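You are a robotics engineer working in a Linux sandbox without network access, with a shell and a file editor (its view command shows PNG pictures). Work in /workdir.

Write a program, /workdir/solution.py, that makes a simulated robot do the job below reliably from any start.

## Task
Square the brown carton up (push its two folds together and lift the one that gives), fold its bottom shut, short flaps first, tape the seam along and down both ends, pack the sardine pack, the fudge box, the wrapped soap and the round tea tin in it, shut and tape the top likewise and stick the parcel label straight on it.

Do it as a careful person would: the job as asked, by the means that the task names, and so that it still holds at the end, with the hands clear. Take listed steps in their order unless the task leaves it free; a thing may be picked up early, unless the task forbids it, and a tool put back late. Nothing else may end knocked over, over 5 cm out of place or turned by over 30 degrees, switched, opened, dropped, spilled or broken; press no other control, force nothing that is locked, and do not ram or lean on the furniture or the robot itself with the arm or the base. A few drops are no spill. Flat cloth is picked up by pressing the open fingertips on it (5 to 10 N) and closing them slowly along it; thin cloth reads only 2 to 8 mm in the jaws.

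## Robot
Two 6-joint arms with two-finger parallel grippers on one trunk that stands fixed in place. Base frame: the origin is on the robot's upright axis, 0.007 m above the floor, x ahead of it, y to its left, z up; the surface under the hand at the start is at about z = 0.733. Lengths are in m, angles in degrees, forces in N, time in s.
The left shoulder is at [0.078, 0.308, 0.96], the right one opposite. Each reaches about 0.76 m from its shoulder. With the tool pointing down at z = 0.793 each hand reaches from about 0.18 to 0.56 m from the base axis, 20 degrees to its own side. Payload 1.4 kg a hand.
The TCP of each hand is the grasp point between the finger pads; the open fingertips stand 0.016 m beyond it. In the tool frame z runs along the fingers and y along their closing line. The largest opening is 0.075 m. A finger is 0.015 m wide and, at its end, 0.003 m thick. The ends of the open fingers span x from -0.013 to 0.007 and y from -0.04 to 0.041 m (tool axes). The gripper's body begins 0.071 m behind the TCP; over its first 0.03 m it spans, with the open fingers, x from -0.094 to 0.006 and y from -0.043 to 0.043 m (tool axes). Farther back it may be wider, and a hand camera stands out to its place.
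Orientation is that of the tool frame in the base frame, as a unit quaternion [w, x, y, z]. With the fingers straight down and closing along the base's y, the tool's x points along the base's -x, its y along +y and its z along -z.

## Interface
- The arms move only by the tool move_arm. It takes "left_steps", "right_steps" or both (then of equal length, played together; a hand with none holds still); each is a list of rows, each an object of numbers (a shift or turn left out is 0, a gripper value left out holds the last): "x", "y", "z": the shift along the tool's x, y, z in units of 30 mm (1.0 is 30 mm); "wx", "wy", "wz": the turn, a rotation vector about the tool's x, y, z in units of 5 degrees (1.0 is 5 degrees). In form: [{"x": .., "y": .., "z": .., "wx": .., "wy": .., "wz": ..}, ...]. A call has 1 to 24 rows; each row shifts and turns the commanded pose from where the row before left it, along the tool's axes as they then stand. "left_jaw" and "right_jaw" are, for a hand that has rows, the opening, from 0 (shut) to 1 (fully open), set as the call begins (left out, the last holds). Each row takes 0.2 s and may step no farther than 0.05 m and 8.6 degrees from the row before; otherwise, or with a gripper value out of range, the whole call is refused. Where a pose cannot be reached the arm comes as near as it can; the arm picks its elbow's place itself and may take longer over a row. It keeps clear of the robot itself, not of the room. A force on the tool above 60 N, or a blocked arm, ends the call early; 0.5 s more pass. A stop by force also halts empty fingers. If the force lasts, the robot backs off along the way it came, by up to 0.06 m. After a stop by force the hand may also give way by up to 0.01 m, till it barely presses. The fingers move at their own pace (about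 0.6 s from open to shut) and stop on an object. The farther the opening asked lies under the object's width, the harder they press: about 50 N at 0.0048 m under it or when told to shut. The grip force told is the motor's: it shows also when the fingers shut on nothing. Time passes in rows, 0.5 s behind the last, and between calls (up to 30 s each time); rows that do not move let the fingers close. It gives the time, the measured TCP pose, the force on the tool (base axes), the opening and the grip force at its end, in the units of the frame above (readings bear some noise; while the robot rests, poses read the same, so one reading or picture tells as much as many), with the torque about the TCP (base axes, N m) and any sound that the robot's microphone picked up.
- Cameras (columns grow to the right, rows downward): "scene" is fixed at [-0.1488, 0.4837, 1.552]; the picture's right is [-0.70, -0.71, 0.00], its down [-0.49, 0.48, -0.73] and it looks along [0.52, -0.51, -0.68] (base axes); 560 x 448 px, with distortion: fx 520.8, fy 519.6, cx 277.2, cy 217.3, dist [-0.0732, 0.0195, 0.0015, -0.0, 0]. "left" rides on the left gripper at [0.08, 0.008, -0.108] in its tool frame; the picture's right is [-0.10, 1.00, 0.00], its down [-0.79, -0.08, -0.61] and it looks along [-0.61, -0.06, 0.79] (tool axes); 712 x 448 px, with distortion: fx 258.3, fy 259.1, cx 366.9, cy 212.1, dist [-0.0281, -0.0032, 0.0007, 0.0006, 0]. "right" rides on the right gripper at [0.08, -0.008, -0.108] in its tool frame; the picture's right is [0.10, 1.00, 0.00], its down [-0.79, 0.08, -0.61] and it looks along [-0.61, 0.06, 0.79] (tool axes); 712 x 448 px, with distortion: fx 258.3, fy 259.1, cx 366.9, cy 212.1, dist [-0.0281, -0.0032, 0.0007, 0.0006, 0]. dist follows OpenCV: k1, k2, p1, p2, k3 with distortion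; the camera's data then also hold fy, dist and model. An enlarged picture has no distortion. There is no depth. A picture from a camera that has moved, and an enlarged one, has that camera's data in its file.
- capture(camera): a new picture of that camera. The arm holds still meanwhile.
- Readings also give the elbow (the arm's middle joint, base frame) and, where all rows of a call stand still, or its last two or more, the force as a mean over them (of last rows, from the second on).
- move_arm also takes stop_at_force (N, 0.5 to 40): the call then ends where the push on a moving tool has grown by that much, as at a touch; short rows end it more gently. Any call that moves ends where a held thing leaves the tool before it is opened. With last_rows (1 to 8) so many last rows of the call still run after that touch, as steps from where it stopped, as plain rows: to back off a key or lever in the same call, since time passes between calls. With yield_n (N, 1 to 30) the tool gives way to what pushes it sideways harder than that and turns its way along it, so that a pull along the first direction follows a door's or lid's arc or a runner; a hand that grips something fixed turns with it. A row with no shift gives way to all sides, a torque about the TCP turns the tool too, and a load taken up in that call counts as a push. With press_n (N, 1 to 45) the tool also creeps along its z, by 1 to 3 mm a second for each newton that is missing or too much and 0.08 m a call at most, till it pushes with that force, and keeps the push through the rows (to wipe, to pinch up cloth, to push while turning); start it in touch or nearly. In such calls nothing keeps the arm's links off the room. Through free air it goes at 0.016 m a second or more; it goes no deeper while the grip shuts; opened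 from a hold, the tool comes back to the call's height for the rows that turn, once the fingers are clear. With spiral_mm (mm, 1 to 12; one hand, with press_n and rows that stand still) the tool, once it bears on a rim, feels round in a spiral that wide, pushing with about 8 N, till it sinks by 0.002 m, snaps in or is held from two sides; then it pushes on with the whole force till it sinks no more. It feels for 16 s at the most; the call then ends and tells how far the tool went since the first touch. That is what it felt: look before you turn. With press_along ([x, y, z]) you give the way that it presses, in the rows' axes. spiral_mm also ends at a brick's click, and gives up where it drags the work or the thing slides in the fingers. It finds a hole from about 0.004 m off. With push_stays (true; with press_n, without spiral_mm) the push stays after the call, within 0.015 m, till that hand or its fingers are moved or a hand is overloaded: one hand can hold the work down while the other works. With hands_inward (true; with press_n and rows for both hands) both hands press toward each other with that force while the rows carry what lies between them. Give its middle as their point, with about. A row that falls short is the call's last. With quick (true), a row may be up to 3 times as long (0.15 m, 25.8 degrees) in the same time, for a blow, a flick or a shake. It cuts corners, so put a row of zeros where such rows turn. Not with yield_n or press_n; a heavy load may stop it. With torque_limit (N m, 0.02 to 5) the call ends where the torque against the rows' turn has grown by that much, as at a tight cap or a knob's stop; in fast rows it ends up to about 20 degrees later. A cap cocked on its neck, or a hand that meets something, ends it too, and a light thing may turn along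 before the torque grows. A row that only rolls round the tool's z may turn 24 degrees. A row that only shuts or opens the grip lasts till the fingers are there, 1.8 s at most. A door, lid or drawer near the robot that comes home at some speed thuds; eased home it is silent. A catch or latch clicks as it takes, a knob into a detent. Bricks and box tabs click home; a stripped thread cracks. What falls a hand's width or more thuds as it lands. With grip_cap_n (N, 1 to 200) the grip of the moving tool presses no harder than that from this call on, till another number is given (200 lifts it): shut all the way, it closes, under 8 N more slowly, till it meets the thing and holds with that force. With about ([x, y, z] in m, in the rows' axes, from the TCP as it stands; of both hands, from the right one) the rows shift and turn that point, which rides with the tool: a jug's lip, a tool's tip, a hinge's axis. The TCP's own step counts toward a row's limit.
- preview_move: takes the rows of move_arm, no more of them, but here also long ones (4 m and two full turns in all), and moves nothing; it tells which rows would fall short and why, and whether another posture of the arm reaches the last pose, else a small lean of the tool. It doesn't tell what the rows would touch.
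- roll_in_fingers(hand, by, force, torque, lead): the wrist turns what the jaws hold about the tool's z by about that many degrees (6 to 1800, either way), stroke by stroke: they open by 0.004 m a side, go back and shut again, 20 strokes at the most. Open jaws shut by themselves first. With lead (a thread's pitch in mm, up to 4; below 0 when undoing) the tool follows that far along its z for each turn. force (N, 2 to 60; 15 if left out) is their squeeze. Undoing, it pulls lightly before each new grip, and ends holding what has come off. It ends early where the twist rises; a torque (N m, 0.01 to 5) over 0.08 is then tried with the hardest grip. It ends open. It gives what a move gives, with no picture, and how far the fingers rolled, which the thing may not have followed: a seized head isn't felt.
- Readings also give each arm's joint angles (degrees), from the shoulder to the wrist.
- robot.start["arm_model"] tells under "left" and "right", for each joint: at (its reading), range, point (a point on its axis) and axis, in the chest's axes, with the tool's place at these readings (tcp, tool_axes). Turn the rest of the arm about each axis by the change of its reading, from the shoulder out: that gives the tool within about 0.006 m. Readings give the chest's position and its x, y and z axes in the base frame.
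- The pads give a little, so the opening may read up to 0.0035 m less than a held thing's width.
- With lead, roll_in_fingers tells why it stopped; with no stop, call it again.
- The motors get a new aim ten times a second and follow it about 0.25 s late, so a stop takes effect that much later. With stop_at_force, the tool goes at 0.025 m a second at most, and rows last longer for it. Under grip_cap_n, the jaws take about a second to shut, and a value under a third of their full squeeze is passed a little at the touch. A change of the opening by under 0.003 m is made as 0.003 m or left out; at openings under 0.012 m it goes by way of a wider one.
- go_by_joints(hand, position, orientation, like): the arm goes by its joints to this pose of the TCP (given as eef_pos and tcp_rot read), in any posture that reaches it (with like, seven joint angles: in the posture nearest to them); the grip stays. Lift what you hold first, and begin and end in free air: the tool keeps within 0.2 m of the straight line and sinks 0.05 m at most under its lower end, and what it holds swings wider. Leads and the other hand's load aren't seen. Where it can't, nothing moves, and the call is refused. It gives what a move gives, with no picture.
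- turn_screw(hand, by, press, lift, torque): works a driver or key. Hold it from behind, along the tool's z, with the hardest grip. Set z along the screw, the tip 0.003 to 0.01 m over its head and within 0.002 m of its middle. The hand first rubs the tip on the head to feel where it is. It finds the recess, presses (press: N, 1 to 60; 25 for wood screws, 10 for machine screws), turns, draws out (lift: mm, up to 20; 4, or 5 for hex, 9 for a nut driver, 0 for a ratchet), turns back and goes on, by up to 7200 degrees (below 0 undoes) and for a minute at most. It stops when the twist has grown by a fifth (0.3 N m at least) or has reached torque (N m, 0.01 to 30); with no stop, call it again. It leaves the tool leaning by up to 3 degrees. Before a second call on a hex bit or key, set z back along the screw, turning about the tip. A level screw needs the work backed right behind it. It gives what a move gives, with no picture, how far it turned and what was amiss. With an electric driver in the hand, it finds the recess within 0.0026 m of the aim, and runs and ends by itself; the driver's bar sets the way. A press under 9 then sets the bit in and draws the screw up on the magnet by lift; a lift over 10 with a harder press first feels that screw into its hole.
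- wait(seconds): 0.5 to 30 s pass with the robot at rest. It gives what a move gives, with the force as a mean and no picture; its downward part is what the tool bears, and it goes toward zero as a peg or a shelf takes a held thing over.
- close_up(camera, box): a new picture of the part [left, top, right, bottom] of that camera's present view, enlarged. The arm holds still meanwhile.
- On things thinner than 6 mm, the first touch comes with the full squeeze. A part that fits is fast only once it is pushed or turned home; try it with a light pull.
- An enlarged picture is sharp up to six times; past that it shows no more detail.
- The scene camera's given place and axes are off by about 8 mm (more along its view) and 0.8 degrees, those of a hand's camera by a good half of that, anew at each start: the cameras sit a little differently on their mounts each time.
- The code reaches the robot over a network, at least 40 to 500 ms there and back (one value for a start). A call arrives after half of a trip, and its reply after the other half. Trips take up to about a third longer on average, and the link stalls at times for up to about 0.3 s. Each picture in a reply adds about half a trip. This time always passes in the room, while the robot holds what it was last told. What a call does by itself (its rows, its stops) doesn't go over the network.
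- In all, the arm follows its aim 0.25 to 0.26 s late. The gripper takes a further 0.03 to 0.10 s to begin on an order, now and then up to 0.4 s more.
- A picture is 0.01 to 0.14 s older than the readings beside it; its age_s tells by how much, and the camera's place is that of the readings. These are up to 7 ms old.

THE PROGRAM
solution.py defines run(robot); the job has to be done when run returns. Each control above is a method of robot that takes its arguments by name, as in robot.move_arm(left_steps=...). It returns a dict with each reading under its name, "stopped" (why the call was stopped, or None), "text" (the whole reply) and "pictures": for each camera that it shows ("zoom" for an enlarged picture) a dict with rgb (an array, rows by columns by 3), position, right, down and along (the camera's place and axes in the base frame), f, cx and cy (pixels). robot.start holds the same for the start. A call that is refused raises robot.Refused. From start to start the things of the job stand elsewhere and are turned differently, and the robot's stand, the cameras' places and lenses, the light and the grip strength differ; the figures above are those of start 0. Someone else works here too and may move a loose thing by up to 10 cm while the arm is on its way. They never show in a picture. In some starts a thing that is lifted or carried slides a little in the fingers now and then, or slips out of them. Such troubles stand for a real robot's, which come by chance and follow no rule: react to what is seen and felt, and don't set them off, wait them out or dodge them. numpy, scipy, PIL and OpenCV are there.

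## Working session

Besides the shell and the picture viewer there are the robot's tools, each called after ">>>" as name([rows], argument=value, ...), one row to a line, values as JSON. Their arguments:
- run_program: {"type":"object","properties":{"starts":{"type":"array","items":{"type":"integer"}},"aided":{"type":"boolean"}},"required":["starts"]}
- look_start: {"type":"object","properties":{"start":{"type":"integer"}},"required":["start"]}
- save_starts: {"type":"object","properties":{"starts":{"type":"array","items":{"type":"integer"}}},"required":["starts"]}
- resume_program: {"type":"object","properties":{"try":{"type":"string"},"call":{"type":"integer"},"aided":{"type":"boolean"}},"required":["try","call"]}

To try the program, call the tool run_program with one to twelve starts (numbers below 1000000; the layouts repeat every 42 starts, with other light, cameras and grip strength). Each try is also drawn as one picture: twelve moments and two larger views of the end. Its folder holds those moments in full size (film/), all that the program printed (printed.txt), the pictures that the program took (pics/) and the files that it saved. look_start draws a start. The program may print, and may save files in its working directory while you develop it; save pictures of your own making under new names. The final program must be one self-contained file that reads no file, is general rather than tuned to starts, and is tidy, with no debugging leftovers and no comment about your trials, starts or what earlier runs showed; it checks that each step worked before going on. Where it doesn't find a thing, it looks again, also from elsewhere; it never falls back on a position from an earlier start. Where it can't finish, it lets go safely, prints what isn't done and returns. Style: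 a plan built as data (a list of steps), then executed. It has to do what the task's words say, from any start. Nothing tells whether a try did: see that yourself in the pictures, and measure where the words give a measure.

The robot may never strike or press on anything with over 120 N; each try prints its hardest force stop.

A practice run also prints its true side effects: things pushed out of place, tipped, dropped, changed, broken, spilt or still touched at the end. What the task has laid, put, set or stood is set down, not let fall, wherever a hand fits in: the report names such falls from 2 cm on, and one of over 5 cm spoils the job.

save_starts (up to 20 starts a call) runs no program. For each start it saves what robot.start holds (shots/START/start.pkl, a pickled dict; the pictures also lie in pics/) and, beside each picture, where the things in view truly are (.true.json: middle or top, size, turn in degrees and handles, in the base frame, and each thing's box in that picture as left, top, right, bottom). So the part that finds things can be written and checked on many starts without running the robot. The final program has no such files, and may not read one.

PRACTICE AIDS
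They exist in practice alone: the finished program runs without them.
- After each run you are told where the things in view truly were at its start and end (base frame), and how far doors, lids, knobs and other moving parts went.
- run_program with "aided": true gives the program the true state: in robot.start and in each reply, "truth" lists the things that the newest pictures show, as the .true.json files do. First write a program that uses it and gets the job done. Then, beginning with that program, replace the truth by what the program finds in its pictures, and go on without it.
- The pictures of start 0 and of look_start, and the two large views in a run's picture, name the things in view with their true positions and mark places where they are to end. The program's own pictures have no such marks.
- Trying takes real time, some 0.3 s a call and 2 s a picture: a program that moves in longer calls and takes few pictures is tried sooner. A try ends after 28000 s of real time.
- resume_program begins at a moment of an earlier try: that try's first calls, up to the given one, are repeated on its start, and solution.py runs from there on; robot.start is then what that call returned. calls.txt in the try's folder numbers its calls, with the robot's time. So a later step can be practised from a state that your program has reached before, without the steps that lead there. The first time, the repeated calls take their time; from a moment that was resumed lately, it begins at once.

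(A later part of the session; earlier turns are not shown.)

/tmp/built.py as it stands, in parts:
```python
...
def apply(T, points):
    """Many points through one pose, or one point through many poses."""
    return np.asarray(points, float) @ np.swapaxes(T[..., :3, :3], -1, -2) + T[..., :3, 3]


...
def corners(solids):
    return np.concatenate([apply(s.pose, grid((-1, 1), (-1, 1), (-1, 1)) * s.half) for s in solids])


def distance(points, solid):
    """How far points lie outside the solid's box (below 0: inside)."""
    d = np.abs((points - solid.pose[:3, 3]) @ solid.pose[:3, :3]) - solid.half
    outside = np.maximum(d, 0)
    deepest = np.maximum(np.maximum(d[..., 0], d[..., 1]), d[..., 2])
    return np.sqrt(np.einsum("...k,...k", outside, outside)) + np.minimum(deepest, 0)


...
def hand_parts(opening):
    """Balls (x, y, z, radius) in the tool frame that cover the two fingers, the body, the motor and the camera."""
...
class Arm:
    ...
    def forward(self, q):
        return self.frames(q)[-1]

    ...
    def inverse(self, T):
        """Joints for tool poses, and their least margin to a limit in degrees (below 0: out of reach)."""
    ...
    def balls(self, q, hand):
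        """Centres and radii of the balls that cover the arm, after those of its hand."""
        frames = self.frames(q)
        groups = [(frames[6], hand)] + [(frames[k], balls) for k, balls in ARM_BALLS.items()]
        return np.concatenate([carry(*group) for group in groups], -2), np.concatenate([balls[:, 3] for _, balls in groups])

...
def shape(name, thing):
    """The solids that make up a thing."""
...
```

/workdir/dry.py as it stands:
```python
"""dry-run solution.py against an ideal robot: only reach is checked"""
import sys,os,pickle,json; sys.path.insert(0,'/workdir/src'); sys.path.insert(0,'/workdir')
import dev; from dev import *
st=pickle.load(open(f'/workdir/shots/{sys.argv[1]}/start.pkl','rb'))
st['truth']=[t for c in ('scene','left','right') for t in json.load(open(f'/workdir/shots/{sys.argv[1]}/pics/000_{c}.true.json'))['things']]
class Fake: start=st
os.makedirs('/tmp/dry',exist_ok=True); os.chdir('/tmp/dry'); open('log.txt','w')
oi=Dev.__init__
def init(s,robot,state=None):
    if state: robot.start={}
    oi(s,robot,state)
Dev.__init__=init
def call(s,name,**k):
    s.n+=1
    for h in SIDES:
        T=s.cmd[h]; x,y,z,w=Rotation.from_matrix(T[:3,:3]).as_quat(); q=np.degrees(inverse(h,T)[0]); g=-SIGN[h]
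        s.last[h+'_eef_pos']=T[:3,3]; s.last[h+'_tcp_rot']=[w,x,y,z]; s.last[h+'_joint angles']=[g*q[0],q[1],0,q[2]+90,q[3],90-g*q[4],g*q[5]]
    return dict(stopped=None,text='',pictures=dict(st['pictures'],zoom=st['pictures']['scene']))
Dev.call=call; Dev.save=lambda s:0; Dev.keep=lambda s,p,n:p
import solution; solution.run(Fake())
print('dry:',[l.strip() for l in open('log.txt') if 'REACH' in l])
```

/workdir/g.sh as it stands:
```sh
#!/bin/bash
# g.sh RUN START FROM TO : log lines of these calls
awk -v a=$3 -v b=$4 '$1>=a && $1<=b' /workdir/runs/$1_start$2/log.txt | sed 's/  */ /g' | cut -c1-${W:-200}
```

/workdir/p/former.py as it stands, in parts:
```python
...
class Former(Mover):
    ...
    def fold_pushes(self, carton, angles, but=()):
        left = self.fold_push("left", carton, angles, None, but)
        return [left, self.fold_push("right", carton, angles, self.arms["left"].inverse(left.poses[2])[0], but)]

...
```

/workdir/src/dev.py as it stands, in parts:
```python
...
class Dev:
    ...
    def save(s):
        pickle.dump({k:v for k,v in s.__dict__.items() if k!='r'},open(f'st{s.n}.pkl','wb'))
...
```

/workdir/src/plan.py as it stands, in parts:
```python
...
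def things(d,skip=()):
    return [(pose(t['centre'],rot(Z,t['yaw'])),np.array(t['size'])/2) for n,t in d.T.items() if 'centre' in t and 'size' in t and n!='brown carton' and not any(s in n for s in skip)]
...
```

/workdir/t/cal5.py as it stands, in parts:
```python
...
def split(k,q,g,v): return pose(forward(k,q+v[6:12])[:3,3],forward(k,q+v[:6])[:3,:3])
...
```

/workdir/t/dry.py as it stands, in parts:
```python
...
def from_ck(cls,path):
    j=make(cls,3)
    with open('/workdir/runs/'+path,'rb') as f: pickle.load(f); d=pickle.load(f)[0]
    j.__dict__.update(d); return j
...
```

View /workdir/v/a.png

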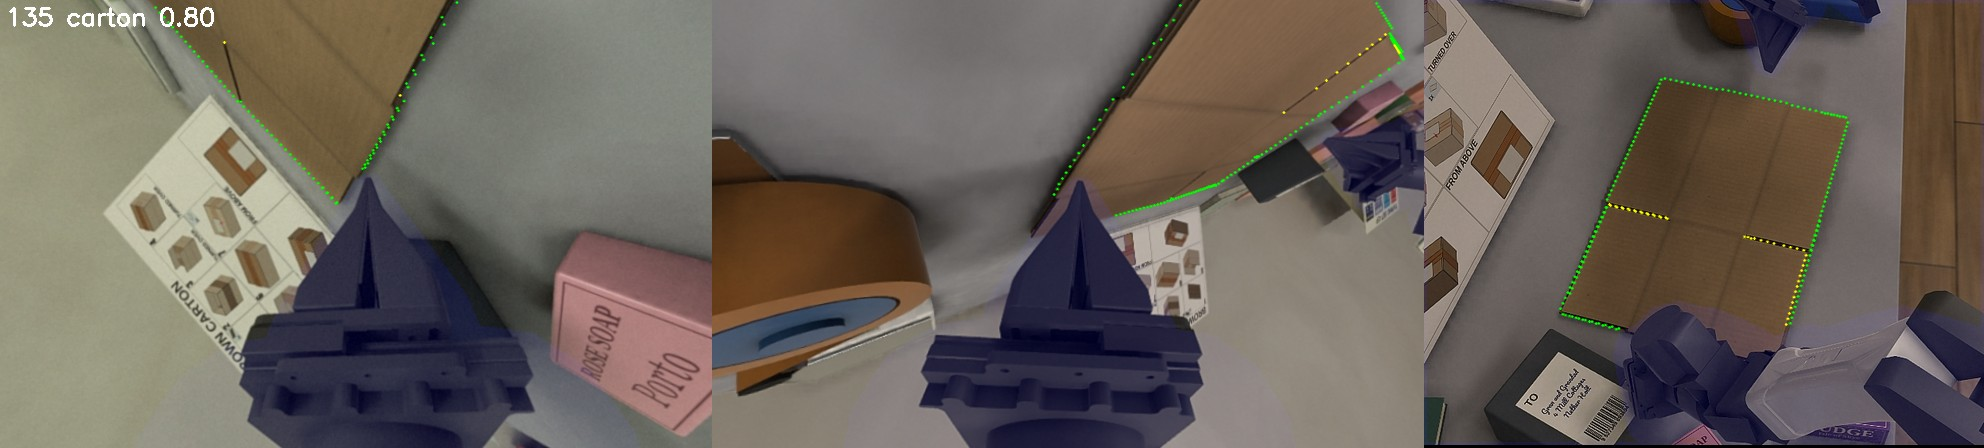

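```bash
cd /workdir; cat t/dry.py | head -120; grep -n "feeder" p/models.py
```

```text
from common import *
from survey import *
import copy
LAY=pickle.load(open('/workdir/t/lay.pkl','rb')); st=pickle.load(open('/workdir/shots/9/start.pkl','rb'))
def make(cls,n):
    class Fake:
        start=st; Refused=KeyError; t=0
        def move_arm(s,**k):
            s.t+=.7+.2*max([len(b) for a,b in k.items() if 'steps' in a]+[0]); r=dict(j.reply,stopped=None,text='',time=s.t)
            for h in SIDES:
                T=AS_READ[h].forward(j.aim[h]); r[h+'_eef_pos']=T[:3,3]; r[h+'_tcp_rot']=np.roll(Rotation.from_matrix(T[:3,:3]).as_quat(),1)
                if h+'_jaw' in k: r[h+'_grip_width']=max(k[h+'_jaw']*.075,getattr(j,'fake_width',.003))
            return r
        wait=move_arm
    class Dry(cls):
        def shoot(s,*a,**k): pass
        look=shoot
        def watch(s,*g,**k):
            if g: s.things['carton']=g[0]
            return s.carton
        def close_look(s,side,name): j.fake_width=2*GOODS[name][1][1] if name in GOODS else .022; return True
        def review(s): pass
        def check_held(s,side): pass
        def pinch(s,*a): j.fake_width=.003; cls.pinch(s,*a)
    j=Dry(Fake()); j.table,j.things=copy.deepcopy(LAY[n]); j.home=dict(j.things)
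    feet=corners([s for s in j.solids() if s.colour]); j.free=cv2.convexHull(feet[feet[:,2]<j.table+.02,:2].astype(np.float32))[:,0].astype(float)
    j.step_back(); return j
def from_ck(cls,path):
    j=make(cls,3)
    with open('/workdir/runs/'+path,'rb') as f: pickle.load(f); d=pickle.load(f)[0]
    j.__dict__.update(d); return j
def replay(cls,run,n,count=3):
    """A job in the state of the last checkpoint before call n, with the readings and the last pictures of call n; its real watch() is j.real_watch."""
    import harness,os,types
    ck=[f for f in sorted(glob.glob(f'/workdir/runs/{run}/ck*.pkl')) if int(f[-8:-4])<=n][-1]
    j=from_ck(cls,ck[14:]); shots=[]
    for k in range(n-count+1,n+1):
        d=pickle.load(open(f'/workdir/runs/{run}/shot{k:03d}.pkl','rb')); r=j.reply=d['last']; p=d['pic']
        cam=min(SIDES,key=lambda s:np.linalg.norm(np.array(r[s+'_eef_pos'])-p['position'])); cam=cam if np.linalg.norm(np.array(r[cam+'_eef_pos'])-p['position'])<.2 else 'scene'
        shots.append(j.snapshot(cam,p))
    j.restart(*SIDES); harness.H.T=d['T']; harness.H.job=j; j.true=harness.true_carton()
    j.look=lambda *a,**k:[j.view(s) for s in shots]; j.real_watch=types.MethodType(cls.watch,j); return j
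25:# The label's frame: x from its free end towards the feeder's back. Its form is the angle by which it droops beyond the free end.
70:        "feeder": [Solid(pose(), LABEL, "white"), Solid(pose([0.0305, 0, -0.038]), (0.053, 0.059, 0.0365), "dark")],
90:    return [Thing(pose((table + {"feeder": FEEDER_HEIGHT, "leaflet": -0.007}[name]) * Z))]
112:    yaws = np.arange(0, 180, 15) if name in GOODS else np.arange(-50, 51, 10) if name == "feeder" else np.arange(0, 360, 10)
```

```bash
cd /workdir; cat p/rig.py
```

```text
from models import *

# ---------------------------------------------------------------- driving the robot

CAMERAS = SIDES + ("scene",)
OPEN, GENTLY = 0.075, 0.025

# The whole trim holds that of each arm, and then the scene camera's nudge.
ARM_SPREAD = np.repeat([0.009, 0.04, 0.0045, 0.007, 0.0025, 0.007], 3)
TRIM_SPREAD = np.r_[ARM_SPREAD, ARM_SPREAD, 0.008, 0.008, 0.014, [0.014] * 3]
TRIM_OF = {"left": slice(0, 18), "right": slice(18, 36), "scene": slice(36, 42)}

# What a hand carries, in the tool frame: balls that cover it, its weight and where that acts, and the point that it works with;
# then its name, the thing itself, and the tool's pose in its level frame.
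Load = namedtuple("Load", "balls weight middle point name thing grip", defaults=(np.zeros((0, 4)), 0.0, TIP, TIP, None, None, None))
Shot = namedtuple("Shot", "camera picture joints openings")


class Failed(Exception):
    """Something did not go as it should; the step may be tried again."""


def trimmed_eye(shot, trim):
    own = trim[..., TRIM_OF[shot.camera]]
    if shot.camera == "scene":
        return pose(shot.picture["position"], axes(shot.picture["along"], shot.picture["right"])) @ nudge(own)
    arm = Arm(shot.camera, own)
    return arm.forward(shot.joints[shot.camera] + arm.offsets) @ arm.mount


def trim_effect(shot, trim):
    """How each value of the trim nudges the shot's camera."""
    return offset(trimmed_eye(shot, trim), trimmed_eye(shot, trim + 1e-4 * np.eye(len(trim)))).T / 1e-4


class Rig:
    """The robot with true poses in and out: it makes up for joint offsets, friction and softness."""

    def __init__(self, robot):
        self.robot, self.reply, self.sounds, self.wariness = robot, robot.start, "", 0.0
        self.scene = robot.start["pictures"]["scene"]
        self.set_trim(0 * TRIM_SPREAD, np.diag(TRIM_SPREAD ** 2))
        self.greys = {camera: [] for camera in CAMERAS}
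        self.load = {side: Load() for side in SIDES}
        self.friction = {side: FRICTION for side in SIDES}
        self.sent, self.aim, self.drag, self.bias, self.push = {}, {}, {}, {}, {}
        self.restart(*SIDES)

    def set_trim(self, trim, doubt):
        self.trim, self.trim_doubt = trim, doubt
        self.arms = {side: Arm(side, trim[TRIM_OF[side]]) for side in SIDES}

    def restart(self, *sides):
        """Take the measured poses as the commanded ones, as the robot does after a stop."""
        for side in sides:
            self.sent[side], self.aim[side] = self.reading(side), self.joints(side)
            self.drag[side], self.bias[side], self.push[side] = np.zeros(6), np.zeros(6), np.zeros(3)

    def regain(self, side):
        """Command a hand to where it is, since its command isn't known after a row that fell short."""
        here = self.reply
        self.restart(side)
        self.call("go_by_joints", hand=side, position=here[side + "_eef_pos"], orientation=here[side + "_tcp_rot"], like=here[side + "_joint angles"])

    def call(self, control, **arguments):
        try:
            reply = getattr(self.robot, control)(**arguments)
        except self.robot.Refused as refusal:
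            raise Failed(f"{control} was refused: {refusal}") from refusal
        peek("call", self, control, reply)  #D
        if "left_eef_pos" in reply:
            self.reply = reply
        self.sounds += " ".join(line for line in reply["text"].split("\n") if "heard" in line)
        return reply

    def reading(self, side):
        return pose(self.reply[side + "_eef_pos"], Rotation.from_quat(np.roll(self.reply[side + "_tcp_rot"], -1)).as_matrix())

    def joints(self, side):
        return AS_READ[side].inverse(self.reading(side))[0] + self.arms[side].offsets

    def hand(self, side):
        return self.arms[side].forward(self.joints(side))

    def point(self, side):
        """Where the fingertips, or the working point of what they hold, are."""
        return apply(self.hand(side), self.load[side].point)

    def lag(self, side):
        """From the working point to where it should be."""
        return apply(self.arms[side].forward(self.aim[side]), self.load[side].point) - self.point(side)

    def opening(self, side):
        return self.reply[side + "_grip_width"]

    def has_lost(self, side, before):
        """Whether the jaws, which stood at this opening before, may have lost something that they are meant to hold."""
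        meant = 0.0005 < self.opening(side) < 0.015 or self.load[side].name or self.load[side].weight
        return bool(meant) and self.opening(side) < max(0.012, before - 0.002)

    def give(self, side, q, force):
        """How far the joints yield under the hand's load and this push."""
        load = self.load[side]
        torque = np.einsum("...ij,...i", self.arms[side].jacobian(q, load.point), force) + load.weight * self.arms[side].jacobian(q, load.middle)[..., 2, :]
        return torque / STIFFNESS

    def rubbing(self, side, q):
        """How far friction holds the joints back, going the way they last went."""
        return self.drag[side] * self.friction[side] * [1, 1 + 0.8 * max(math.sin(q[1]), -0.3), 1, 1, 1, 1]

    def effort(self, side):
        """The force that the working point exerts, as the joints' yielding shows it."""
        q = self.joints(side)
        strain = AS_READ[side].inverse(self.sent[side])[0] + self.arms[side].offsets - q - self.give(side, q, np.zeros(3)) - self.rubbing(side, q)
        return np.linalg.lstsq(self.arms[side].jacobian(q, self.load[side].point).T / (STIFFNESS * FRICTION)[:, None], strain / FRICTION, rcond=None)[0]

    def leads(self, side, path, forces):
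        """By how much the command must run ahead of each joint vector, against friction and softness."""
        at, drags = self.joints(side), []
        for q in path + 0.2 * (self.give(side, path, forces) - self.give(side, path, self.push[side])):
            moving = 1 - np.exp(-((q - at) / 0.004) ** 2)
            self.drag[side] = self.drag[side] + moving * (np.sign(q - at) - self.drag[side])
            at = at + moving * (q - at)
            drags.append(self.rubbing(side, q))
        return np.array(drags) + self.bias[side] - self.arms[side].offsets + self.give(side, path, forces)

    def learn_friction(self, side):
        """After a move through free air: joints that fell short have more friction than was thought."""
        short = np.clip((self.aim[side] - self.joints(side)) * self.drag[side] ** 3, -0.015, 0.015)
        self.friction[side] = np.clip(self.friction[side] + 0.2 * short, 0.3 * FRICTION, 2.5 * FRICTION)

    def play(self, paths, push=None, jaws=None, **options):
        """Take the arms through joint vectors, one a row, while their pushes change to the given ones."""
        commands = {}
        for side, path in paths.items():
            forces = np.linspace(self.push[side], (push or {}).get(side, np.zeros(3)), len(path) + 1)[1:]
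            wanted = admissible(side, path + self.leads(side, path, forces), max(self.opening(side), (jaws or {}).get(side, 0)))
            commands[side] = np.vstack([AS_READ[side].inverse(self.sent[side])[0], wanted])
            self.aim[side], self.push[side] = path[-1], forces[-1]
        steps = [gap(P[:-1], P[1:]) for side, Q in commands.items() for P in [AS_READ[side].forward(Q)]]
        parts = np.max([np.maximum(far / 0.046, turned / 8) for far, turned in steps], 0).astype(int) + 1
        poses = {side: AS_READ[side].forward(np.concatenate([np.linspace(a, b, n + 1)[1:] for a, b, n in zip(Q, Q[1:], parts)]))
                 for side, Q in commands.items()}
        options.update({side + "_jaw": float(np.clip(width / OPEN, 0, 1)) for side, width in (jaws or {}).items()})
        for first in range(0, parts.sum(), 24):
            for side, P in poses.items():
                P = np.array([self.sent[side], *P[first:first + 24]])
                rows = offset(P[:-1], P[1:]) / np.repeat([0.03, math.radians(5)], 3)
                options[side + "_steps"] = [dict(zip(("x", "y", "z", "wx", "wy", "wz"), row)) for row in rows.tolist()]
            openings, reply = {side: self.opening(side) for side in SIDES}, self.call("move_arm", **options)
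            self.sent.update({side: P[first:first + 24][-1] for side, P in poses.items()})
            log("     strain", {k: (mm(gap(self.sent[k], self.reading(k))[0]), round(gap(self.sent[k], self.reading(k))[1])) for k in poses}, parts.sum()) if max(gap(self.sent[k], self.reading(k))[0] for k in poses) > 0.1 else None  #D
            if any(f"{side} hand): the held thing left" in (reply["stopped"] or "") and not self.has_lost(side, openings[side]) for side in SIDES):
                done = sum(np.linalg.norm(path - self.joints(side), axis=1) for side, path in paths.items()).argmin()
                self.sent = {side: self.reading(side) for side in SIDES}
                return self.play({side: paths.get(side, np.array([self.aim[side]] * len(parts)))[done:] for side in SIDES}, self.push)
            if reply["stopped"]:
                self.restart(*SIDES)
                raise Failed(reply["stopped"])
            if "out of reach" in reply["text"]:
                self.wariness += 0.008
                self.restart(*paths)
                for side in paths:
                    self.regain(side)
                raise Failed("a pose was out of reach")
        for side in paths:
            if np.linalg.norm(self.lag(side)) > 0.055:
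                log("   lag", mm(self.lag(side)), self.effort(side).round())  #D
                raise Failed(f"the {side} hand was held up")

    def move(self, goals, speed=0.12, rest=0, **options):
        """Move hands in straight lines to a pose each, or through equally many."""
        ways = {side: np.array([self.arms[side].forward(self.aim[side]), *np.reshape(goal, (-1, 4, 4))]) for side, goal in goals.items()}
        steps = [gap(P[:-1], P[1:]) for P in ways.values()]
        parts = np.max([np.maximum(far, turned / 250) / (0.2 * speed) for far, turned in steps], 0).astype(int) + 1
        paths = {}
        for side, P in ways.items():
            poses = np.concatenate([blend(A, B, np.linspace(0, 1, n + 1)[1:]) for A, B, n in zip(P, P[1:], parts)] + [P[-1:]] * rest)
            paths[side], margin = self.arms[side].inverse(poses)
            if margin.min() < -8:
                raise Failed(f"the {side} arm cannot go that way")
        self.play(paths, **options)

    def creep(self, goals, within=0.003, tries=3, most=12.0, loose=None, **options):
        """Move, then make up for what the hands lack, but not along the loose ways or beyond a force. True if they got there."""
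        for left in range(tries)[::-1]:
            self.move(goals, **options)
            goals, lacks = {side: self.arms[side].forward(self.aim[side]) for side in goals}, {}
            for side, goal in goals.items():
                ways = np.reshape((loose or {}).get(side, []), (-1, 3))
                goal = pose(-ways.T @ ways @ self.lag(side)) @ goal
                far, turned = gap(goal @ pose(self.load[side].point), self.hand(side) @ pose(self.load[side].point))
                if max(far, 0.0012 * turned) > within:
                    lacks[side] = np.clip(self.arms[side].inverse(goal)[0] - self.joints(side), -0.15, 0.15)
            if not lacks:
                return True
            for side, lack in lacks.items() if left else ():
                strain = np.linalg.norm(self.effort(side) - self.push[side]) / most
                kept = np.median([0 * lack, self.bias[side], self.bias[side] + lack], 0)
                self.bias[side] = np.where(lack * self.drag[side] > 0, self.bias[side] + lack, kept) / max(1, strain)
        return False

    def ease(self, *sides, **push):
        """Let hands stay where they are, with no strain left in the arms but the pushes given."""
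        self.bias.update({side: np.zeros(6) for side in sides})
        self.play({side: np.array([self.joints(side)] * 3) for side in sides}, push)

    def lift_off(self, side):
        """Take fingertips off what they press on: backwards, as they may have dug in, and up."""
        self.ease(side)
        self.move({side: pose(np.outer([0.004, 0.03], Z)) @ self.hand(side) @ pose(-0.02 * Z)}, 0.05)

    def grip(self, side, width, force=200):
        """Set the jaws and give the opening that they come to. Opening leaves the cap on their force as it is."""
        cap = {} if width else {"grip_cap_n": force}
        self.play({side: np.array([self.aim[side]] * (4 if force > 50 else 16))}, self.push, {side: width}, **cap)
        return self.opening(side)

    def wait(self, seconds):
        self.call("wait", seconds=seconds)

    def snapshot(self, camera, picture):
        return Shot(camera, picture, {side: self.joints(side) - self.arms[side].offsets for side in SIDES}, {side: self.opening(side) for side in SIDES})

    def shoot(self, camera, around=None):
        """A new picture; the scene camera's is enlarged to the points given."""
        if around is not None and camera == "scene":
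            size = np.array(self.scene["rgb"].shape[1::-1])
            local = apply(inv(trimmed_eye(self.snapshot(camera, self.scene), self.trim)), around)
            pixels = local[:, :2] / local[:, 2:] * self.scene["f"] + [self.scene["cx"], self.scene["cy"]]
            half = size * np.clip((0.5 * np.ptp(pixels, axis=0) + 25) / size, 0.1, 0.5).max()
            middle = np.clip((pixels.min(0) + pixels.max(0)) / 2, half, size - half)
            box = np.r_[middle - half, middle + half].astype(int).tolist()
            return self.snapshot(camera, self.call("close_up", camera=camera, box=box)["pictures"]["zoom"])
        return self.snapshot(camera, self.call("capture", camera=camera)["pictures"][camera])

    def view(self, shot):
        effect, camera = trim_effect(shot, self.trim), shot.camera
        play = np.repeat([0.0004, 0.0004] if camera == "scene" else np.multiply([0.0015, 0.005], 1 + np.linalg.norm(self.push[camera]) / 3), 3)
        lumps = [lump for side in SIDES for lump in self.arms[side].lumps(shot.joints[side] + self.arms[side].offsets, shot.openings[side], side == camera)]
        return View(shot.picture, trimmed_eye(shot, self.trim), np.linalg.cholesky(effect @ self.trim_doubt @ effect.T + np.diag(play ** 2)),
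                    lumps, np.median(self.greys[camera], 0) if self.greys[camera] else None)
```

```bash
cd /workdir; cat > t/q1.py <<'E'
from dry import *
from job import *
j=from_ck(Job,'128_start68/ck0122.pkl')
print('table',j.table)
import re
def at(run,n,side):
    for l in open(f'/workdir/runs/{run}/read.txt'):
        if l.startswith(f'{n} '):
            v=re.findall(r'\[([^\]]*)\]',l); k=0 if side=='left' else 3
            return np.array(v[k].split(),float),np.array(v[k+1].split(),float)
ch=j.fold_pushes(j.carton,(FLAT, 12, 25, 40, 60, 75, 88, 100))[0]
print(WHYS[ch.cost])
arm=j.arms['left']
for P in ch.poses[:3]:
    q=arm.inverse(P)[0]; print(np.degrees(q).round(), (1000*AS_READ['left'].forward(q-arm.offsets)[:3,3]).round())
    c,r=arm.balls(q,np.vstack(hand_parts(0)))
    for name in j.things:
        for s in shape(name,j.things[name]):
            d=distance(c,s)-r
            if d.min()<0.025: print('  ',name,d.argmin(),len(d),round(1000*d.min()),(1000*c[d.argmin()]).round(), r[d.argmin()])
    print('  table',(1000*(c[:,2]-r-j.table)).round()[-18:])
    print('  feeder corners in tool',(1000*apply(inv(P),corners(shape('feeder',j.things['feeder'])[1:]))).round().tolist())
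E
cd t; OPENBLAS_NUM_THREADS=1 python3 q1.py; cat ../shots/26/pics/*scene*.true.json | python3 -c "
import json,sys
d=json.load(sys.stdin); print(json.dumps(d)[:2500])"
```

```text
table 0.7389763078860593
('left', np.float64(3.11), 'margin', 46, 'lack', array([0.4, 0.5, 0.6, 0.6, 0.6, 0.6, 0.6, 0.6, 0.6, 0.6, 0. ]), 'q', array([-26.,  51.,   2.,  -9., -16., -60.]))
[-26.  51.   2.  -9. -16. -60.] [528. -16. 784.]
   feeder 11 49 13 [553.  65. 838.] 0.011949999999999999
  table [130. 147. 126. 123. 119. 116.  97. 218. 259. 303. 331. 328. 287. 239. 316. 180. 205. 179.]
  feeder corners in tool [[-64.0, 54.0, 40.0], [-78.0, 2.0, -9.0], [-159.0, 114.0, 3.0], [-173.0, 61.0, -46.0], [-123.0, 3.0, 111.0], [-137.0, -49.0, 63.0], [-218.0, 63.0, 75.0], [-232.0, 10.0, 26.0]]
[-27.  58.   1. -14. -15. -61.] [526. -28. 744.]
   carton 12 49 8 [528. -36. 743.] 0.0015
   carton 12 49 8 [528. -36. 743.] 0.0015
   carton 12 49 16 [528. -36. 743.] 0.0015
   carton 12 49 18 [528. -36. 743.] 0.0015
   feeder 29 49 11 [541.  82. 804.] 0.016
   feeder 23 49 17 [557.  37. 815.] 0.011949999999999999
   wrapped soap 27 49 14 [511.  63. 797.] 0.016
   fudge box 37 49 22 [392.  -6. 814.] 0.018
  table [ 90. 107.  86.  83.  79.  76.  57. 212. 247. 285. 306. 297. 253. 202. 288. 139. 165. 139.]
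  feeder corners in tool [[-79.0, 33.0, 7.0], [-93.0, -19.0, -41.0], [-174.0, 92.0, -29.0], [-188.0, 40.0, -78.0], [-139.0, -18.0, 79.0], [-152.0, -70.0, 30.0], [-234.0, 41.0, 42.0], [-248.0, -11.0, -7.0]]
[-28.  58.  -0. -14. -15. -62.] [525. -36. 744.]
   carton 12 49 0 [527. -44. 743.] 0.0015
   carton 12 49 0 [527. -44. 743.] 0.0015
   carton 0 49 12 [527. -42. 741.] 0.0015
   carton 0 49 15 [527. -42. 741.] 0.0015
   feeder 29 49 9 [540.  74. 804.] 0.016
   feeder 23 49 18 [556.  29. 815.] 0.011949999999999999
   wrapped soap 27 49 16 [510.  55. 797.] 0.016
   fudge box 37 49 24 [390. -14. 814.] 0.018
  table [ 90. 107.  86.  83.  79.  76.  57. 212. 246. 283. 304. 296. 252. 201. 286. 139. 165. 140.]
  feeder corners in tool [[-84.0, 38.0, 4.0], [-98.0, -15.0, -45.0], [-179.0, 97.0, -33.0], [-193.0, 45.0, -82.0], [-144.0, -13.0, 75.0], [-157.0, -65.0, 26.0], [-239.0, 46.0, 38.0], [-253.0, -6.0, -11.0]]cat: '../shots/26/pics/*scene*.true.json': No such file or directory
Traceback (most recent call last):
  File "<string>", line 3, in <module>
    d=json.load(sys.stdin); print(json.dumps(d)[:2500])
json.decoder.JSONDecodeError: Expecting value: line 1 column 1 (char 0)
```

```bash
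cd /workdir; sed -n 1,126p p/models.py; ls runs/128_start68/film runs/128_start68/pics | head -30
```

```text
from sight import *

# ---------------------------------------------------------------- the things' shapes

# A thing's form is the list of values that its shape takes besides its pose.
Thing = namedtuple("Thing", "pose form", defaults=((),))

# The carton's frame rides on its front wall: origin in the middle of the squared carton, x along the seam,
# z towards its top. Its form is the corner's angle and those of its eight flaps, inward from straight.
LENGTH, WIDTH, HEIGHT, FLAP, CARD = 0.244, 0.174, 0.101, 0.085, 0.004
WALLS = ("left", "back", "right", "front")
SHORT, LONG = WALLS[::2], WALLS[1::2]
ENDS = {"top": 1, "bottom": -1}
HINGES = ["corner"] + [(wall, end) for end in ENDS for wall in WALLS]

# Colour, usual half sizes and number of sides.
GOODS = {"sardine pack": ("yellow", (0.052, 0.028, 0.0135), 4), "fudge box": ("purple", (0.05, 0.024, 0.018), 4),
         "wrapped soap": ("pink", (0.0385, 0.0245, 0.014), 4), "tea tin": ("green", (0.0255, 0.0255, 0.0195), 24)}

# The tape gun's frame: origin in the roller, x away from the handle, y towards the roll.
ROLL, HANDLE, GUN_MIDDLE, ROLLER = np.array([-0.1073, 0.0578, 0.002]), np.array([-0.23, 0.031, 0]), np.array([-0.115, 0.045, 0]), 0.013
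# It lies on either side, or stands on its roll and blade, its roll and handle, or its roller and handle: turns about its x and z.
GUN_STANCES = (0, 0), (180, 0), (-90, 25), (-90, -22), (90, 6)

# The label's frame: x from its free end towards the feeder's back. Its form is the angle by which it droops beyond the free end.
LABEL, LABEL_CREASE, FEEDER_HEIGHT = (0.057, 0.038, 0.0003), -0.015 * X, 0.0745


def carton_plates(carton):
    """Walls and flaps, each with x along the crease, y outward and z away from the middle or the crease."""
    B, form = carton
    turns = rot(Z, np.array([-form[0], 0, 180 - form[0], 180]))
    along, across = (LENGTH - CARD) * X / 2, (WIDTH - CARD) * turns[2, :, 0] / 2
    walls = B @ pose(np.array([along, across, -along, -across]) + across - (WIDTH - CARD) * Y / 2, turns) @ pose(CARD / 2 * Y)
    halves, rims = np.tile([WIDTH - CARD, LENGTH - CARD], 2) / 2, np.tile([HEIGHT / 2 - 0.0035, HEIGHT / 2], 2)
    plates = {wall: Solid(W, (half, CARD / 2, rim), "card") for wall, W, half, rim in zip(WALLS, walls, halves, rims)}
    for (end, s), angles in zip(ENDS.items(), np.reshape(form[1:], (2, 4))):
        poses = walls @ np.diag([s, 1, s, 1]) @ pose(rims[:, None] * Z, rot(X, angles)) @ pose(FLAP / 2 * Z)
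        plates.update({(wall, end): Solid(F, (half - 0.002, CARD / 2, FLAP / 2), "card") for wall, F, half in zip(WALLS, poses, halves)})
    return plates


def angle(carton, hinge):
    return carton.form[HINGES.index(hinge)]


def flap_angles(carton, walls, end):
    return np.array([angle(carton, (wall, end)) for wall in walls])


def bent(carton, angles):
    """The carton with other angles at some hinges."""
    return carton._replace(form=np.array([angles.get(hinge, now) for hinge, now in zip(HINGES, carton.form)], float))


def shape(name, thing):
    """The solids that make up a thing."""
    if name == "carton":
        return list(carton_plates(thing).values())
    if name in GOODS:
        colour, half, sides = GOODS[name]
        return [Solid(thing.pose @ pose((thing.form[0] - 1) * half[2] * Z), np.multiply(half, thing.form[0]), colour, sides)]
    if name == "label":
        return [Solid(thing.pose @ pose(LABEL_CREASE, rot(Y, droop)) @ pose(half * X), (abs(half), *LABEL[1:]), "white")
                for half, droop in ((-0.021, 0), (0.036, thing.form[0]))]
    return moved(thing.pose, {
        "tape gun": [Solid(pose(ROLL), (0.053, 0.053, 0.024), "orange", 24), Solid(pose(ROLL), (0.0355, 0.0355, 0.026), "blue", 24),
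                     Solid(pose([-0.125, 0.038, -0.0275]), (0.057, 0.032, 0.0015)), Solid(pose([-0.058, 0.028, -0.0275], rot(Z, -35)), (0.042, 0.016, 0.0015)),
                     Solid(pose(HANDLE), (0.0635, 0.011, 0.014), "blue"), Solid(pose([-0.022, 0.008, 0]), (0.035, 0.018, 0.027))],
        "feeder": [Solid(pose(), LABEL, "white"), Solid(pose([0.0305, 0, -0.038]), (0.053, 0.059, 0.0365), "dark")],
        "leaflet": [Solid(turn(Y, 29.5) @ pose(0.152 * Z), (0.001, 0.212, 0.152), "white"),
                    Solid(turn(Y, 29.5) @ pose([0.045, 0, 0.14]), (0.04, 0.19, 0.13))]}[name])


def gun_stance(table, roll, pitch):
    """The pose of the gun with its roll on the table, at the base frame's axis."""
    R = rot(X, roll) @ rot(Z, pitch)
    return pose((table + 0.029 * abs(R[2, 2]) + (0.053 + 0.005 * (0 < roll < 180)) * np.hypot(*R[2, :2])) * Z, R) @ pose(-ROLL * [1, 1, 0])


def stances(name, table):
    """The ways in which a thing may lie on the table, at the base frame's axis."""
    if name == "carton":
        return [Thing(pose((table + (WIDTH + CARD) / 2) * Z, rot(X, 90)), np.array([2.0] + [0] * 8))]
    if name in GOODS:
        half = GOODS[name][1]
        return [Thing(pose((table + half[k]) * Z, R), np.ones(1)) for k, R in ((2, np.eye(3)), (1, rot(X, 90)), (0, rot(Y, 90)))]
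    if name == "tape gun":
        return [Thing(gun_stance(table, *stance)) for stance in GUN_STANCES]
    return [Thing(pose((table + {"feeder": FEEDER_HEIGHT, "leaflet": -0.007}[name]) * Z))]


Sighting = namedtuple("Sighting", "thing score spread fit")


def refit(name, views, thing, blockers=(), shift=0.015, twist=6.0, lift=0.001, tilt=0.2, form=None, **options):
    """Fit a thing to the views, starting from where it is thought to be."""
    def placed(v):
        return Thing(pose(thing.pose[:3, 3] + v[:3], expm(np.radians(v[3:6])) @ thing.pose[:3, :3]), v[6:])

    form = np.full(len(thing.form), 0.05) if form is None else form
    spacing = {"carton": 0.012, "leaflet": 0.025}.get(name, 0.006)
    result = fit(views, lambda v: shape(name, placed(v)), np.r_[np.zeros(6), thing.form],
                 np.r_[shift, shift, lift, tilt, tilt, twist, form], blockers, spacing, **options)
    found = placed(result.values)
    score = result.match * min(1, result.count / 30) * min(1, coverage(views, result.eyes, shape(name, found), blockers) / 0.7)
    return Sighting(found, score, result.spread, result)


def search(name, views, ways, area, blockers=(), **options):
    """The best sighting of a thing anywhere in the area."""
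    yaws = np.arange(0, 180, 15) if name in GOODS else np.arange(-50, 51, 10) if name == "feeder" else np.arange(0, 360, 10)
    found = []
    for rank, way in enumerate(ways):
        for place in likely_places(views, shape(name, way), area, yaws, 2 if rank else 4):
            seen = refit(name, views, way._replace(pose=place @ way.pose), blockers, **{"twist": 10, **options})
            found.append((seen.score - 0.08 * (rank > 0), seen))
    return max(found, key=lambda f: f[0])[1]


def search_leaflet(views, table, behind, blockers):
    """The best sighting of the leaflet's stand, which faces the robot from behind the given point."""
    way = stances("leaflet", table)[0].pose
    places = [pose([behind[0] + x, behind[1] + y, 0], rot(Z, yaw)) for x, y, yaw in grid((0.15, 0.23, 0.31, 0.39), (-0.1, 0, 0.1), (-16, 0, 16))]
    return max((refit("leaflet", views, Thing(place @ way), blockers, 0.05, 12, 0.004, spans=(45, 20, 10, 5)) for place in places),
               key=lambda seen: seen.score)
runs/128_start68/film:
00_0s.png
01_37s.png
02_84s.png
03_119s.png
04_175s.png
05_241s.png
06_299s.png
07_356s.png
08_413s.png
09_438s.png
10_479s.png
11_522s.png

runs/128_start68/pics:
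000_left.json
000_left.png
000_right.json
000_right.png
000_scene.json
000_scene.png
005_left.json
005_left.png
006_right.json
006_right.png
007_scene.json
007_scene.png
008_zoom.json
008_zoom.png
011_left.json
```

```bash
cd /workdir; python3 - <<'E'
import pickle,cv2,numpy as np
from PIL import Image
a=pickle.load(open('runs/128_start68/shot135.pkl','rb'))['pic']['rgb']; b=pickle.load(open('runs/128_start68/shot134.pkl','rb'))['pic']['rgb']
A=cv2.resize(a[268:448,30:330],None,fx=3,fy=3,interpolation=cv2.INTER_CUBIC); B=cv2.resize(b[60:240,480:712],None,fx=3,fy=3,interpolation=cv2.INTER_CUBIC)
Image.fromarray(np.hstack([A,B])).save('v/a.png')
E
```

```text
Traceback (most recent call last):
  File "<stdin>", line 5, in <module>
ValueError: all the input array dimensions except for the concatenation axis must match exactly, but along dimension 0, the array at index 0 has size 531 and the array at index 1 has size 540
```

View /workdir/v/a.png

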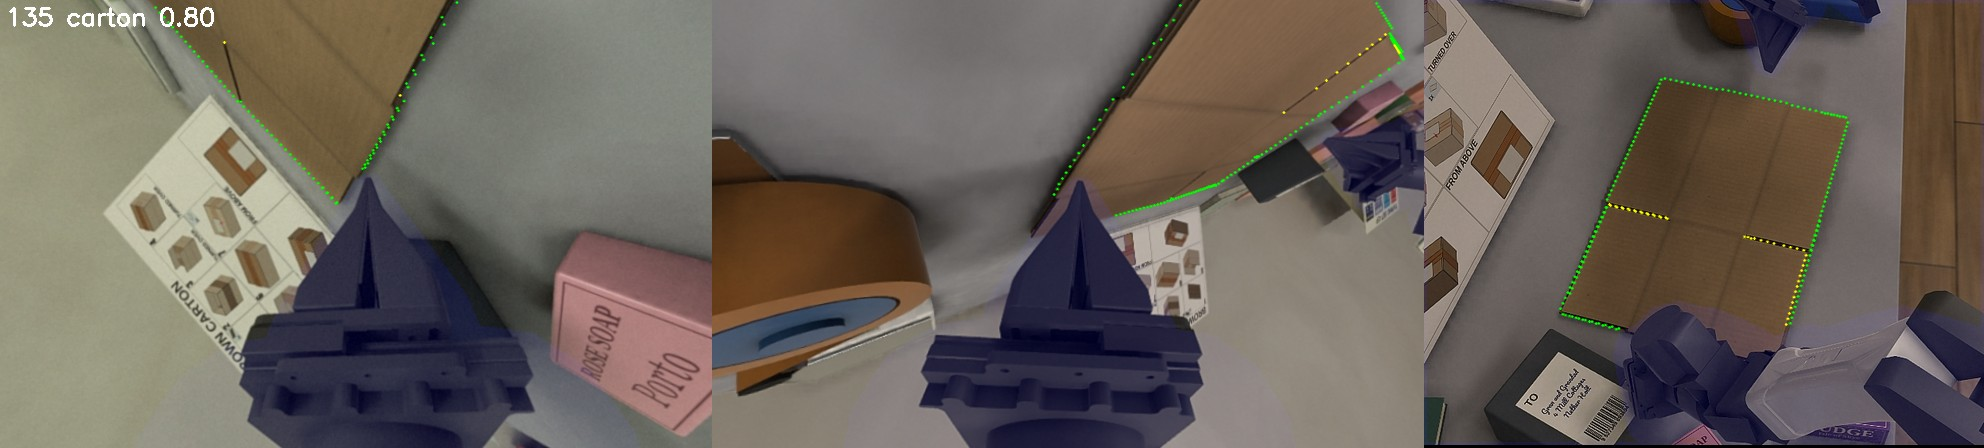

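```bash
cd /workdir; W=200 ./g.sh 128 66 46 450 | grep -v "push [0-9-]\|down \|table felt" | cut -c1-200 | head -90
```

```text
48 clear fold 2.18 1.91
48 STEP 2 clear_fold | sim 73 wall 132 cpu 27
51 pick fudge box ((r 0.4))
55 seen fudge box 0.91/0.91 78 [251 -140 18] 160 ERR [-0 3 3] -0.3 [-0.03]
59 gripped fudge box 45 44 9.7
60 lifted 45 9.1
63 held fudge box 0.956 50 [1 0 2] [0 1 0] (ERR [1 4 1])
63 put fudge box ((r 0)) [300 0 754]
73 seen fudge box 0.90/0.90 76 [299 -0 17] -90 ERR [-1 3 2] -0.7 [-0.02]
75 pick wrapped soap ((r 0.7))
80 seen wrapped soap 0.85/0.85 117 [445 -118 13] 152 ERR [1 1 2] 0 [-0.03]
84 gripped wrapped soap 49 48 10.3
85 lifted 49 10.1
88 held wrapped soap 0.748 85 [2 0 -0] [-0 1 -0] (ERR [2 3 2])
88 put wrapped soap ((r 0.3)) [450 -75 751]
98 seen wrapped soap 0.83/0.83 117 [452 -77 12] 134 ERR [2 2 1] -0.9 [-0.03]
100 pick tea tin ((r 2.4))
105 seen tea tin 0.69/0.71 78 [348 -189 20] 141 ERR [-0 2 2] -0 [-0.07]
109 gripped tea tin 53 50 15
110 lifted 53 14.8
113 held tea tin 0.814 35 [3 0 -2] [0 3 -0] (ERR [2 1 3])
113 put tea tin ((right 2.51 margin 5 lack [0 0.5 0.6] q [22 39 1 50 -2 -113])) [475 -175 756]
124 seen tea tin 0.36/0.38 32 [480 -183 27] 38 ERR [-2 -2 2] -0 [-0.07]
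126 opening spot [0.34 -0.46 60] True
129 seen carton 0.83/0.83 346 [291 -377 89] yaw 55 roll 90 pitch 0 c 2 top [1 0 2 0] bot [0 -0 1 0] ERR [-2 -2 2] -0.4 [0 1 0 2 0 0 -0 1 0]
129 opening cost 8.05
129 nudge [16.6] -9.4 right 0.607 [316 -388] 76.9
146 seen carton 0.84/0.84 372 [301 -371 89] yaw 82 roll 90 pitch 0 c 2 top [0 0 4 0] bot [-0 -1 2 0] ERR [-1 0 2] -0.4 [0 0 0 4 0 -0 -2 2 0]
146 opening cost 18.2
146 nudge [6.71] -1.65 right 0.129 [333 -448] 61
161 seen carton 0.83/0.83 346 [301 -373 88] yaw 82 roll 90 pitch 0 c 3 top [-0 1 5 -0] bot [-1 -1 3 0] ERR [-1 -1 1] -0.1 [1 -0 1 5 -0 -1 -1 3 0]
161 opening cost 19
161 nudge [6.71] 0.281 right 1.01 [324 -382] 85.1
179 seen carton 0.81/0.81 359 [322 -377 89] yaw 86 roll 90 pitch 0 c 2 top [0 0 8 -1] bot [-1 -2 4 -0] ERR [-2 1 2] -0.2 [0 0 0 8 -1 -1 -2 4 -0]
179 opening cost 17.7
179 nudge [4.11] -1.09 right 0.481 [347 -411] 71.7
190 seen carton 0.81/0.81 381 [323 -379 88] yaw 86 roll 90 pitch 0 c 2 top [-1 0 9 -2] bot [-2 -2 4 0] ERR [-1 -0 1] -0.2 [0 -1 0 9 -2 -2 -2 5 0]
190 opening cost 17.3
190 nudge [3.99] 1.9 right 0.635 [325 -381] 79.7
205 seen carton 0.82/0.82 350 [333 -375 89] yaw 78 roll 90 pitch 0 c 2 top [-1 0 9 -1] bot [-1 -3 5 -0] ERR [-4 1 2] -0.1 [-0 -1 -0 9 -2 -1 -2 5 -0]
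205 opening cost 5.49
205 nudge [2.6] 0.165 right 0.282 [351 -423] 65.2
221 seen carton 0.83/0.83 351 [335 -380 89] yaw 77 roll 90 pitch 0 c 1 top [0 0 9 0] bot [0 -2 5 1] ERR [-2 -2 2] -0.5 [-1 0 0 9 -0 0 -2 5 1]
221 opening cost 5.03
221 nudge [2.15] 2.59 right 0.623 [337 -382] 70.7
221 STEP 3 lay_handy | sim 403 wall 631 cpu 131
227 seen carton 0.83/0.83 364 [335 -379 90] yaw 77 roll 90 pitch 0 c 1 top [0 0 8 0] bot [1 -2 5 1] ERR [-2 -1 3] -0.5 [-1 0 0 8 0 1 -2 5 1]
227 folds ((l 0.5) (right 5.3 margin 15 lack [0.5 0.9 0.7 0.5 0 0 0 0 0 0 0.4] q [-78 60 -17 51 39 69]))
234 seen carton 0.79/0.79 205 [337 -379 90] yaw 77 roll 90 pitch -1 c 1 top [0 0 6 -1] bot [1 -2 5 3] ERR [-1 -1 3] -0.6 [-1 0 -0 6 -1 1 -1 5 3]
246 (2 11.9 412 (([112 -5 6] [-2 -14 -4]) ([-300 -28 7] [1 11 -0]))) TRUE [332 -386 87] yaw 79 roll 90 pitch 0 c 3 top [0 0 -0 0] bot [0 -0 -0 0]
247 strain left:(110 18) right:(90 22) 3
247 (3 17 410 (([111 -6 7] [-2 -18 -3]) ([-295 -24 29] [2 16 -2]))) TRUE [329 -385 87] yaw 79 roll 90 pitch 0 c 10 top [0 0 -0 0] bot [0 -0 -0 0]
248 (4 16.5 404 (([111 -7 6] [-2 -16 -3]) ([-286 -23 60] [2 15 -4]))) TRUE [328 -385 87] yaw 78 roll 90 pitch 0 c 21 top [0 0 -0 0] bot [0 -0 -0 0]
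249 (5 12 393 (([113 -7 5] [-2 -11 -3]) ([-268 -23 97] [2 11 -5]))) TRUE [329 -385 87] yaw 78 roll 90 pitch 0 c 36 top [0 0 -0 0] bot [0 -0 -0 0]
250 (6 8 366 (([115 -7 4] [-1 -6 -3]) ([-228 -23 138] [2 6 -6]))) TRUE [328 -385 87] yaw 79 roll 90 pitch 0 c 56 top [0 0 -0 0] bot [0 -0 -0 0]
251 (7 5 336 (([115 -7 4] [-1 -3 -3]) ([-185 -26 161] [1 3 -5]))) TRUE [329 -386 88] yaw 79 roll 92 pitch 0 c 72 top [0 0 -0 2] bot [0 -0 -0 0]
252 (8 1.97 284 (([115 -8 4] [-1 -2 -2]) ([-141 -27 141] [-0 0 -2]))) TRUE [328 -387 88] yaw 80 roll 90 pitch 0 c 89 top [0 0 -0 1] bot [0 -0 -0 0]
253 (9 1.5 259 (([115 -8 4] [-0 -2 -2]) ([-115 -26 136] [-0 1 0]))) TRUE [329 -387 88] yaw 80 roll 90 pitch 1 c 100 top [0 0 -0 1] bot [0 -0 -0 0]
262 seen carton 0.85/0.85 300 [326 -385 90] yaw 79 roll 90 pitch 0 c 42 top [1 1 5 0] bot [1 -1 1 1] ERR [-2 1 3] -0.6 [-0 0 1 5 -1 1 -1 1 0]
262 astride ((l 0.3) (r 1.3))
270 seen carton 0.81/0.81 185 [326 -387 90] yaw 79 roll 90 pitch 0 c 43 top [2 1 5 0] bot [1 -1 1 0] ERR [-2 -1 3] -0.5 [0 1 1 5 -1 1 -0 1 0]
277 (75 (([-0 -1 0] [-0 -1 -1]) ([-1 6 5] [-1 1 -0]))) TRUE [331 -382 92] yaw 79 roll 91 pitch 2 c 72 top [-1 0 1 1] bot [-0 -0 -0 0]
279 (90 (([-0 -2 0] [0 -1 -1]) ([-1 5 2] [-1 1 -1]))) TRUE [329 -383 92] yaw 79 roll 90 pitch 2 c 89 top [-1 0 1 1] bot [-0 -0 -0 0]
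281 (103 (([-0 -1 0] [0 -1 -1]) ([-3 3 1] [-1 0 -1]))) TRUE [329 -383 92] yaw 79 roll 90 pitch 2 c 103 top [4 0 1 1] bot [-0 -0 -0 0]
284 (95 (([-0 -1 1] [-0 -1 -1]) ([-1 1 3] [-1 0 -3]))) TRUE [329 -383 92] yaw 78 roll 90 pitch 2 c 97 top [1 0 1 1] bot [-0 -0 -0 0]
289 seen carton 0.80/0.80 264 [326 -378 90] yaw 80 roll 90 pitch 1 c 95 top [2 -1 4 0] bot [-0 0 1 -2] ERR [-1 -1 3] 0.1 [0 0 -0 3 -1 -0 1 1 -2]
289 stand ((left 8.34 margin 17 lack [1.2 1 1.3 1.2 1.2 1.2 1.2 0] q [-85 41 33 -69 5 79])) [320 -197] 118
291 call move_arm None (left hand out of reach, approached as far as the arm can: row 9 (row 9: the arm would meet the robot's body; short by 0.006 m and 2.0 degrees))
292 FAILED open_up a pose was out of reach (open_up:380 stand:364 pinch:314 come_to:184 go:177 play:165)
295 at failure TRUE [328 -378 87] yaw 79 roll 90 pitch 0 c 94 top [1 -0 1 1] bot [-0 -0 -0 0]
308 seen carton 0.78/0.78 365 [326 -371 90] yaw 74 roll 90 pitch 0 c 45 top [1 0 4 2] bot [-0 0 1 2] ERR [-2 1 3] -0.5 [0 -0 1 3 2 0 -1 1 1]
311 STEP 2 clear_fold | sim 534 wall 813 cpu 142
314 opening spot [0.43 -0.24 80] False
314 STEP 3 lay_handy | sim 534 wall 819 cpu 143
320 seen carton 0.78/0.78 365 [326 -371 90] yaw 74 roll 90 pitch 0 c 45 top [1 -0 4 3] bot [0 0 1 2] ERR [-1 1 3] -0.4 [-0 -0 0 3 2 0 -1 1 1]
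320 astride ((l 0.5) (r 0.6))
327 seen carton 0.85/0.85 155 [326 -371 90] yaw 74 roll 90 pitch 0 c 46 top [1 -0 4 3] bot [0 2 -0 3] ERR [-1 0 3] -0.3 [0 -0 0 3 2 0 0 0 2]
334 (75 (([-3 -1 -0] [-1 -1 -1]) ([-2 8 4] [-1 2 -1]))) TRUE [331 -365 96] yaw 74 roll 93 pitch 2 c 70 top [2 -0 1 0] bot [-0 1 -0 1]
336 (90 (([-3 -1 -0] [-0 -1 -1]) ([-1 4 1] [-0 1 -2]))) TRUE [327 -366 94] yaw 74 roll 91 pitch 3 c 89 top [2 -0 1 0] bot [-0 1 -0 1]
338 (103 (([-2 -1 -0] [-0 -1 -1]) ([-2 3 -0] [-0 1 -3]))) TRUE [326 -367 94] yaw 73 roll 90 pitch 4 c 103 top [7 -0 1 0] bot [-0 1 -0 1]
341 (95 (([-2 -1 0] [-0 -1 -2]) ([-1 0 2] [-1 -0 -2]))) TRUE [326 -367 94] yaw 73 roll 90 pitch 3 c 97 top [4 -0 1 0] bot [-0 1 -0 1]
346 seen carton 0.81/0.81 263 [325 -361 89] yaw 73 roll 90 pitch 0 c 93 top [2 -1 2 3] bot [1 1 -0 3] ERR [-2 0 2] -0.2 [-0 -2 -0 1 1 2 -0 -0 2]
346 stand ((left 4.88 margin 14 lack [0.9 0.6 0.8 0.7 0.7 0.7 0.7 0] q [-82 41 35 -72 -6 80])) [320 -197] 118
348 call move_arm None (left hand out of reach, approached as far as the arm can: row 10 (row 10: the arm would meet the robot's body; short by 0.003 m and 1.0 degrees))
349 FAILED open_up a pose was out of reach (open_up:380 stand:364 pinch:314 come_to:184 go:177 play:165)
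352 at failure TRUE [327 -361 87] yaw 73 roll 90 pitch 0 c 94 top [4 -0 1 1] bot [-0 1 -0 1]
365 seen carton 0.79/0.79 382 [326 -361 89] yaw 72 roll 90 pitch 0 c 45 top [1 -0 2 2] bot [-0 1 1 3] ERR [-2 1 2] -0.1 [0 0 -0 1 2 0 -1 1 2]
368 STEP 2 clear_fold | sim 610 wall 927 cpu 153
371 opening spot [0.43 -0.24 80] False
371 STEP 3 lay_handy | sim 610 wall 931 cpu 155
```

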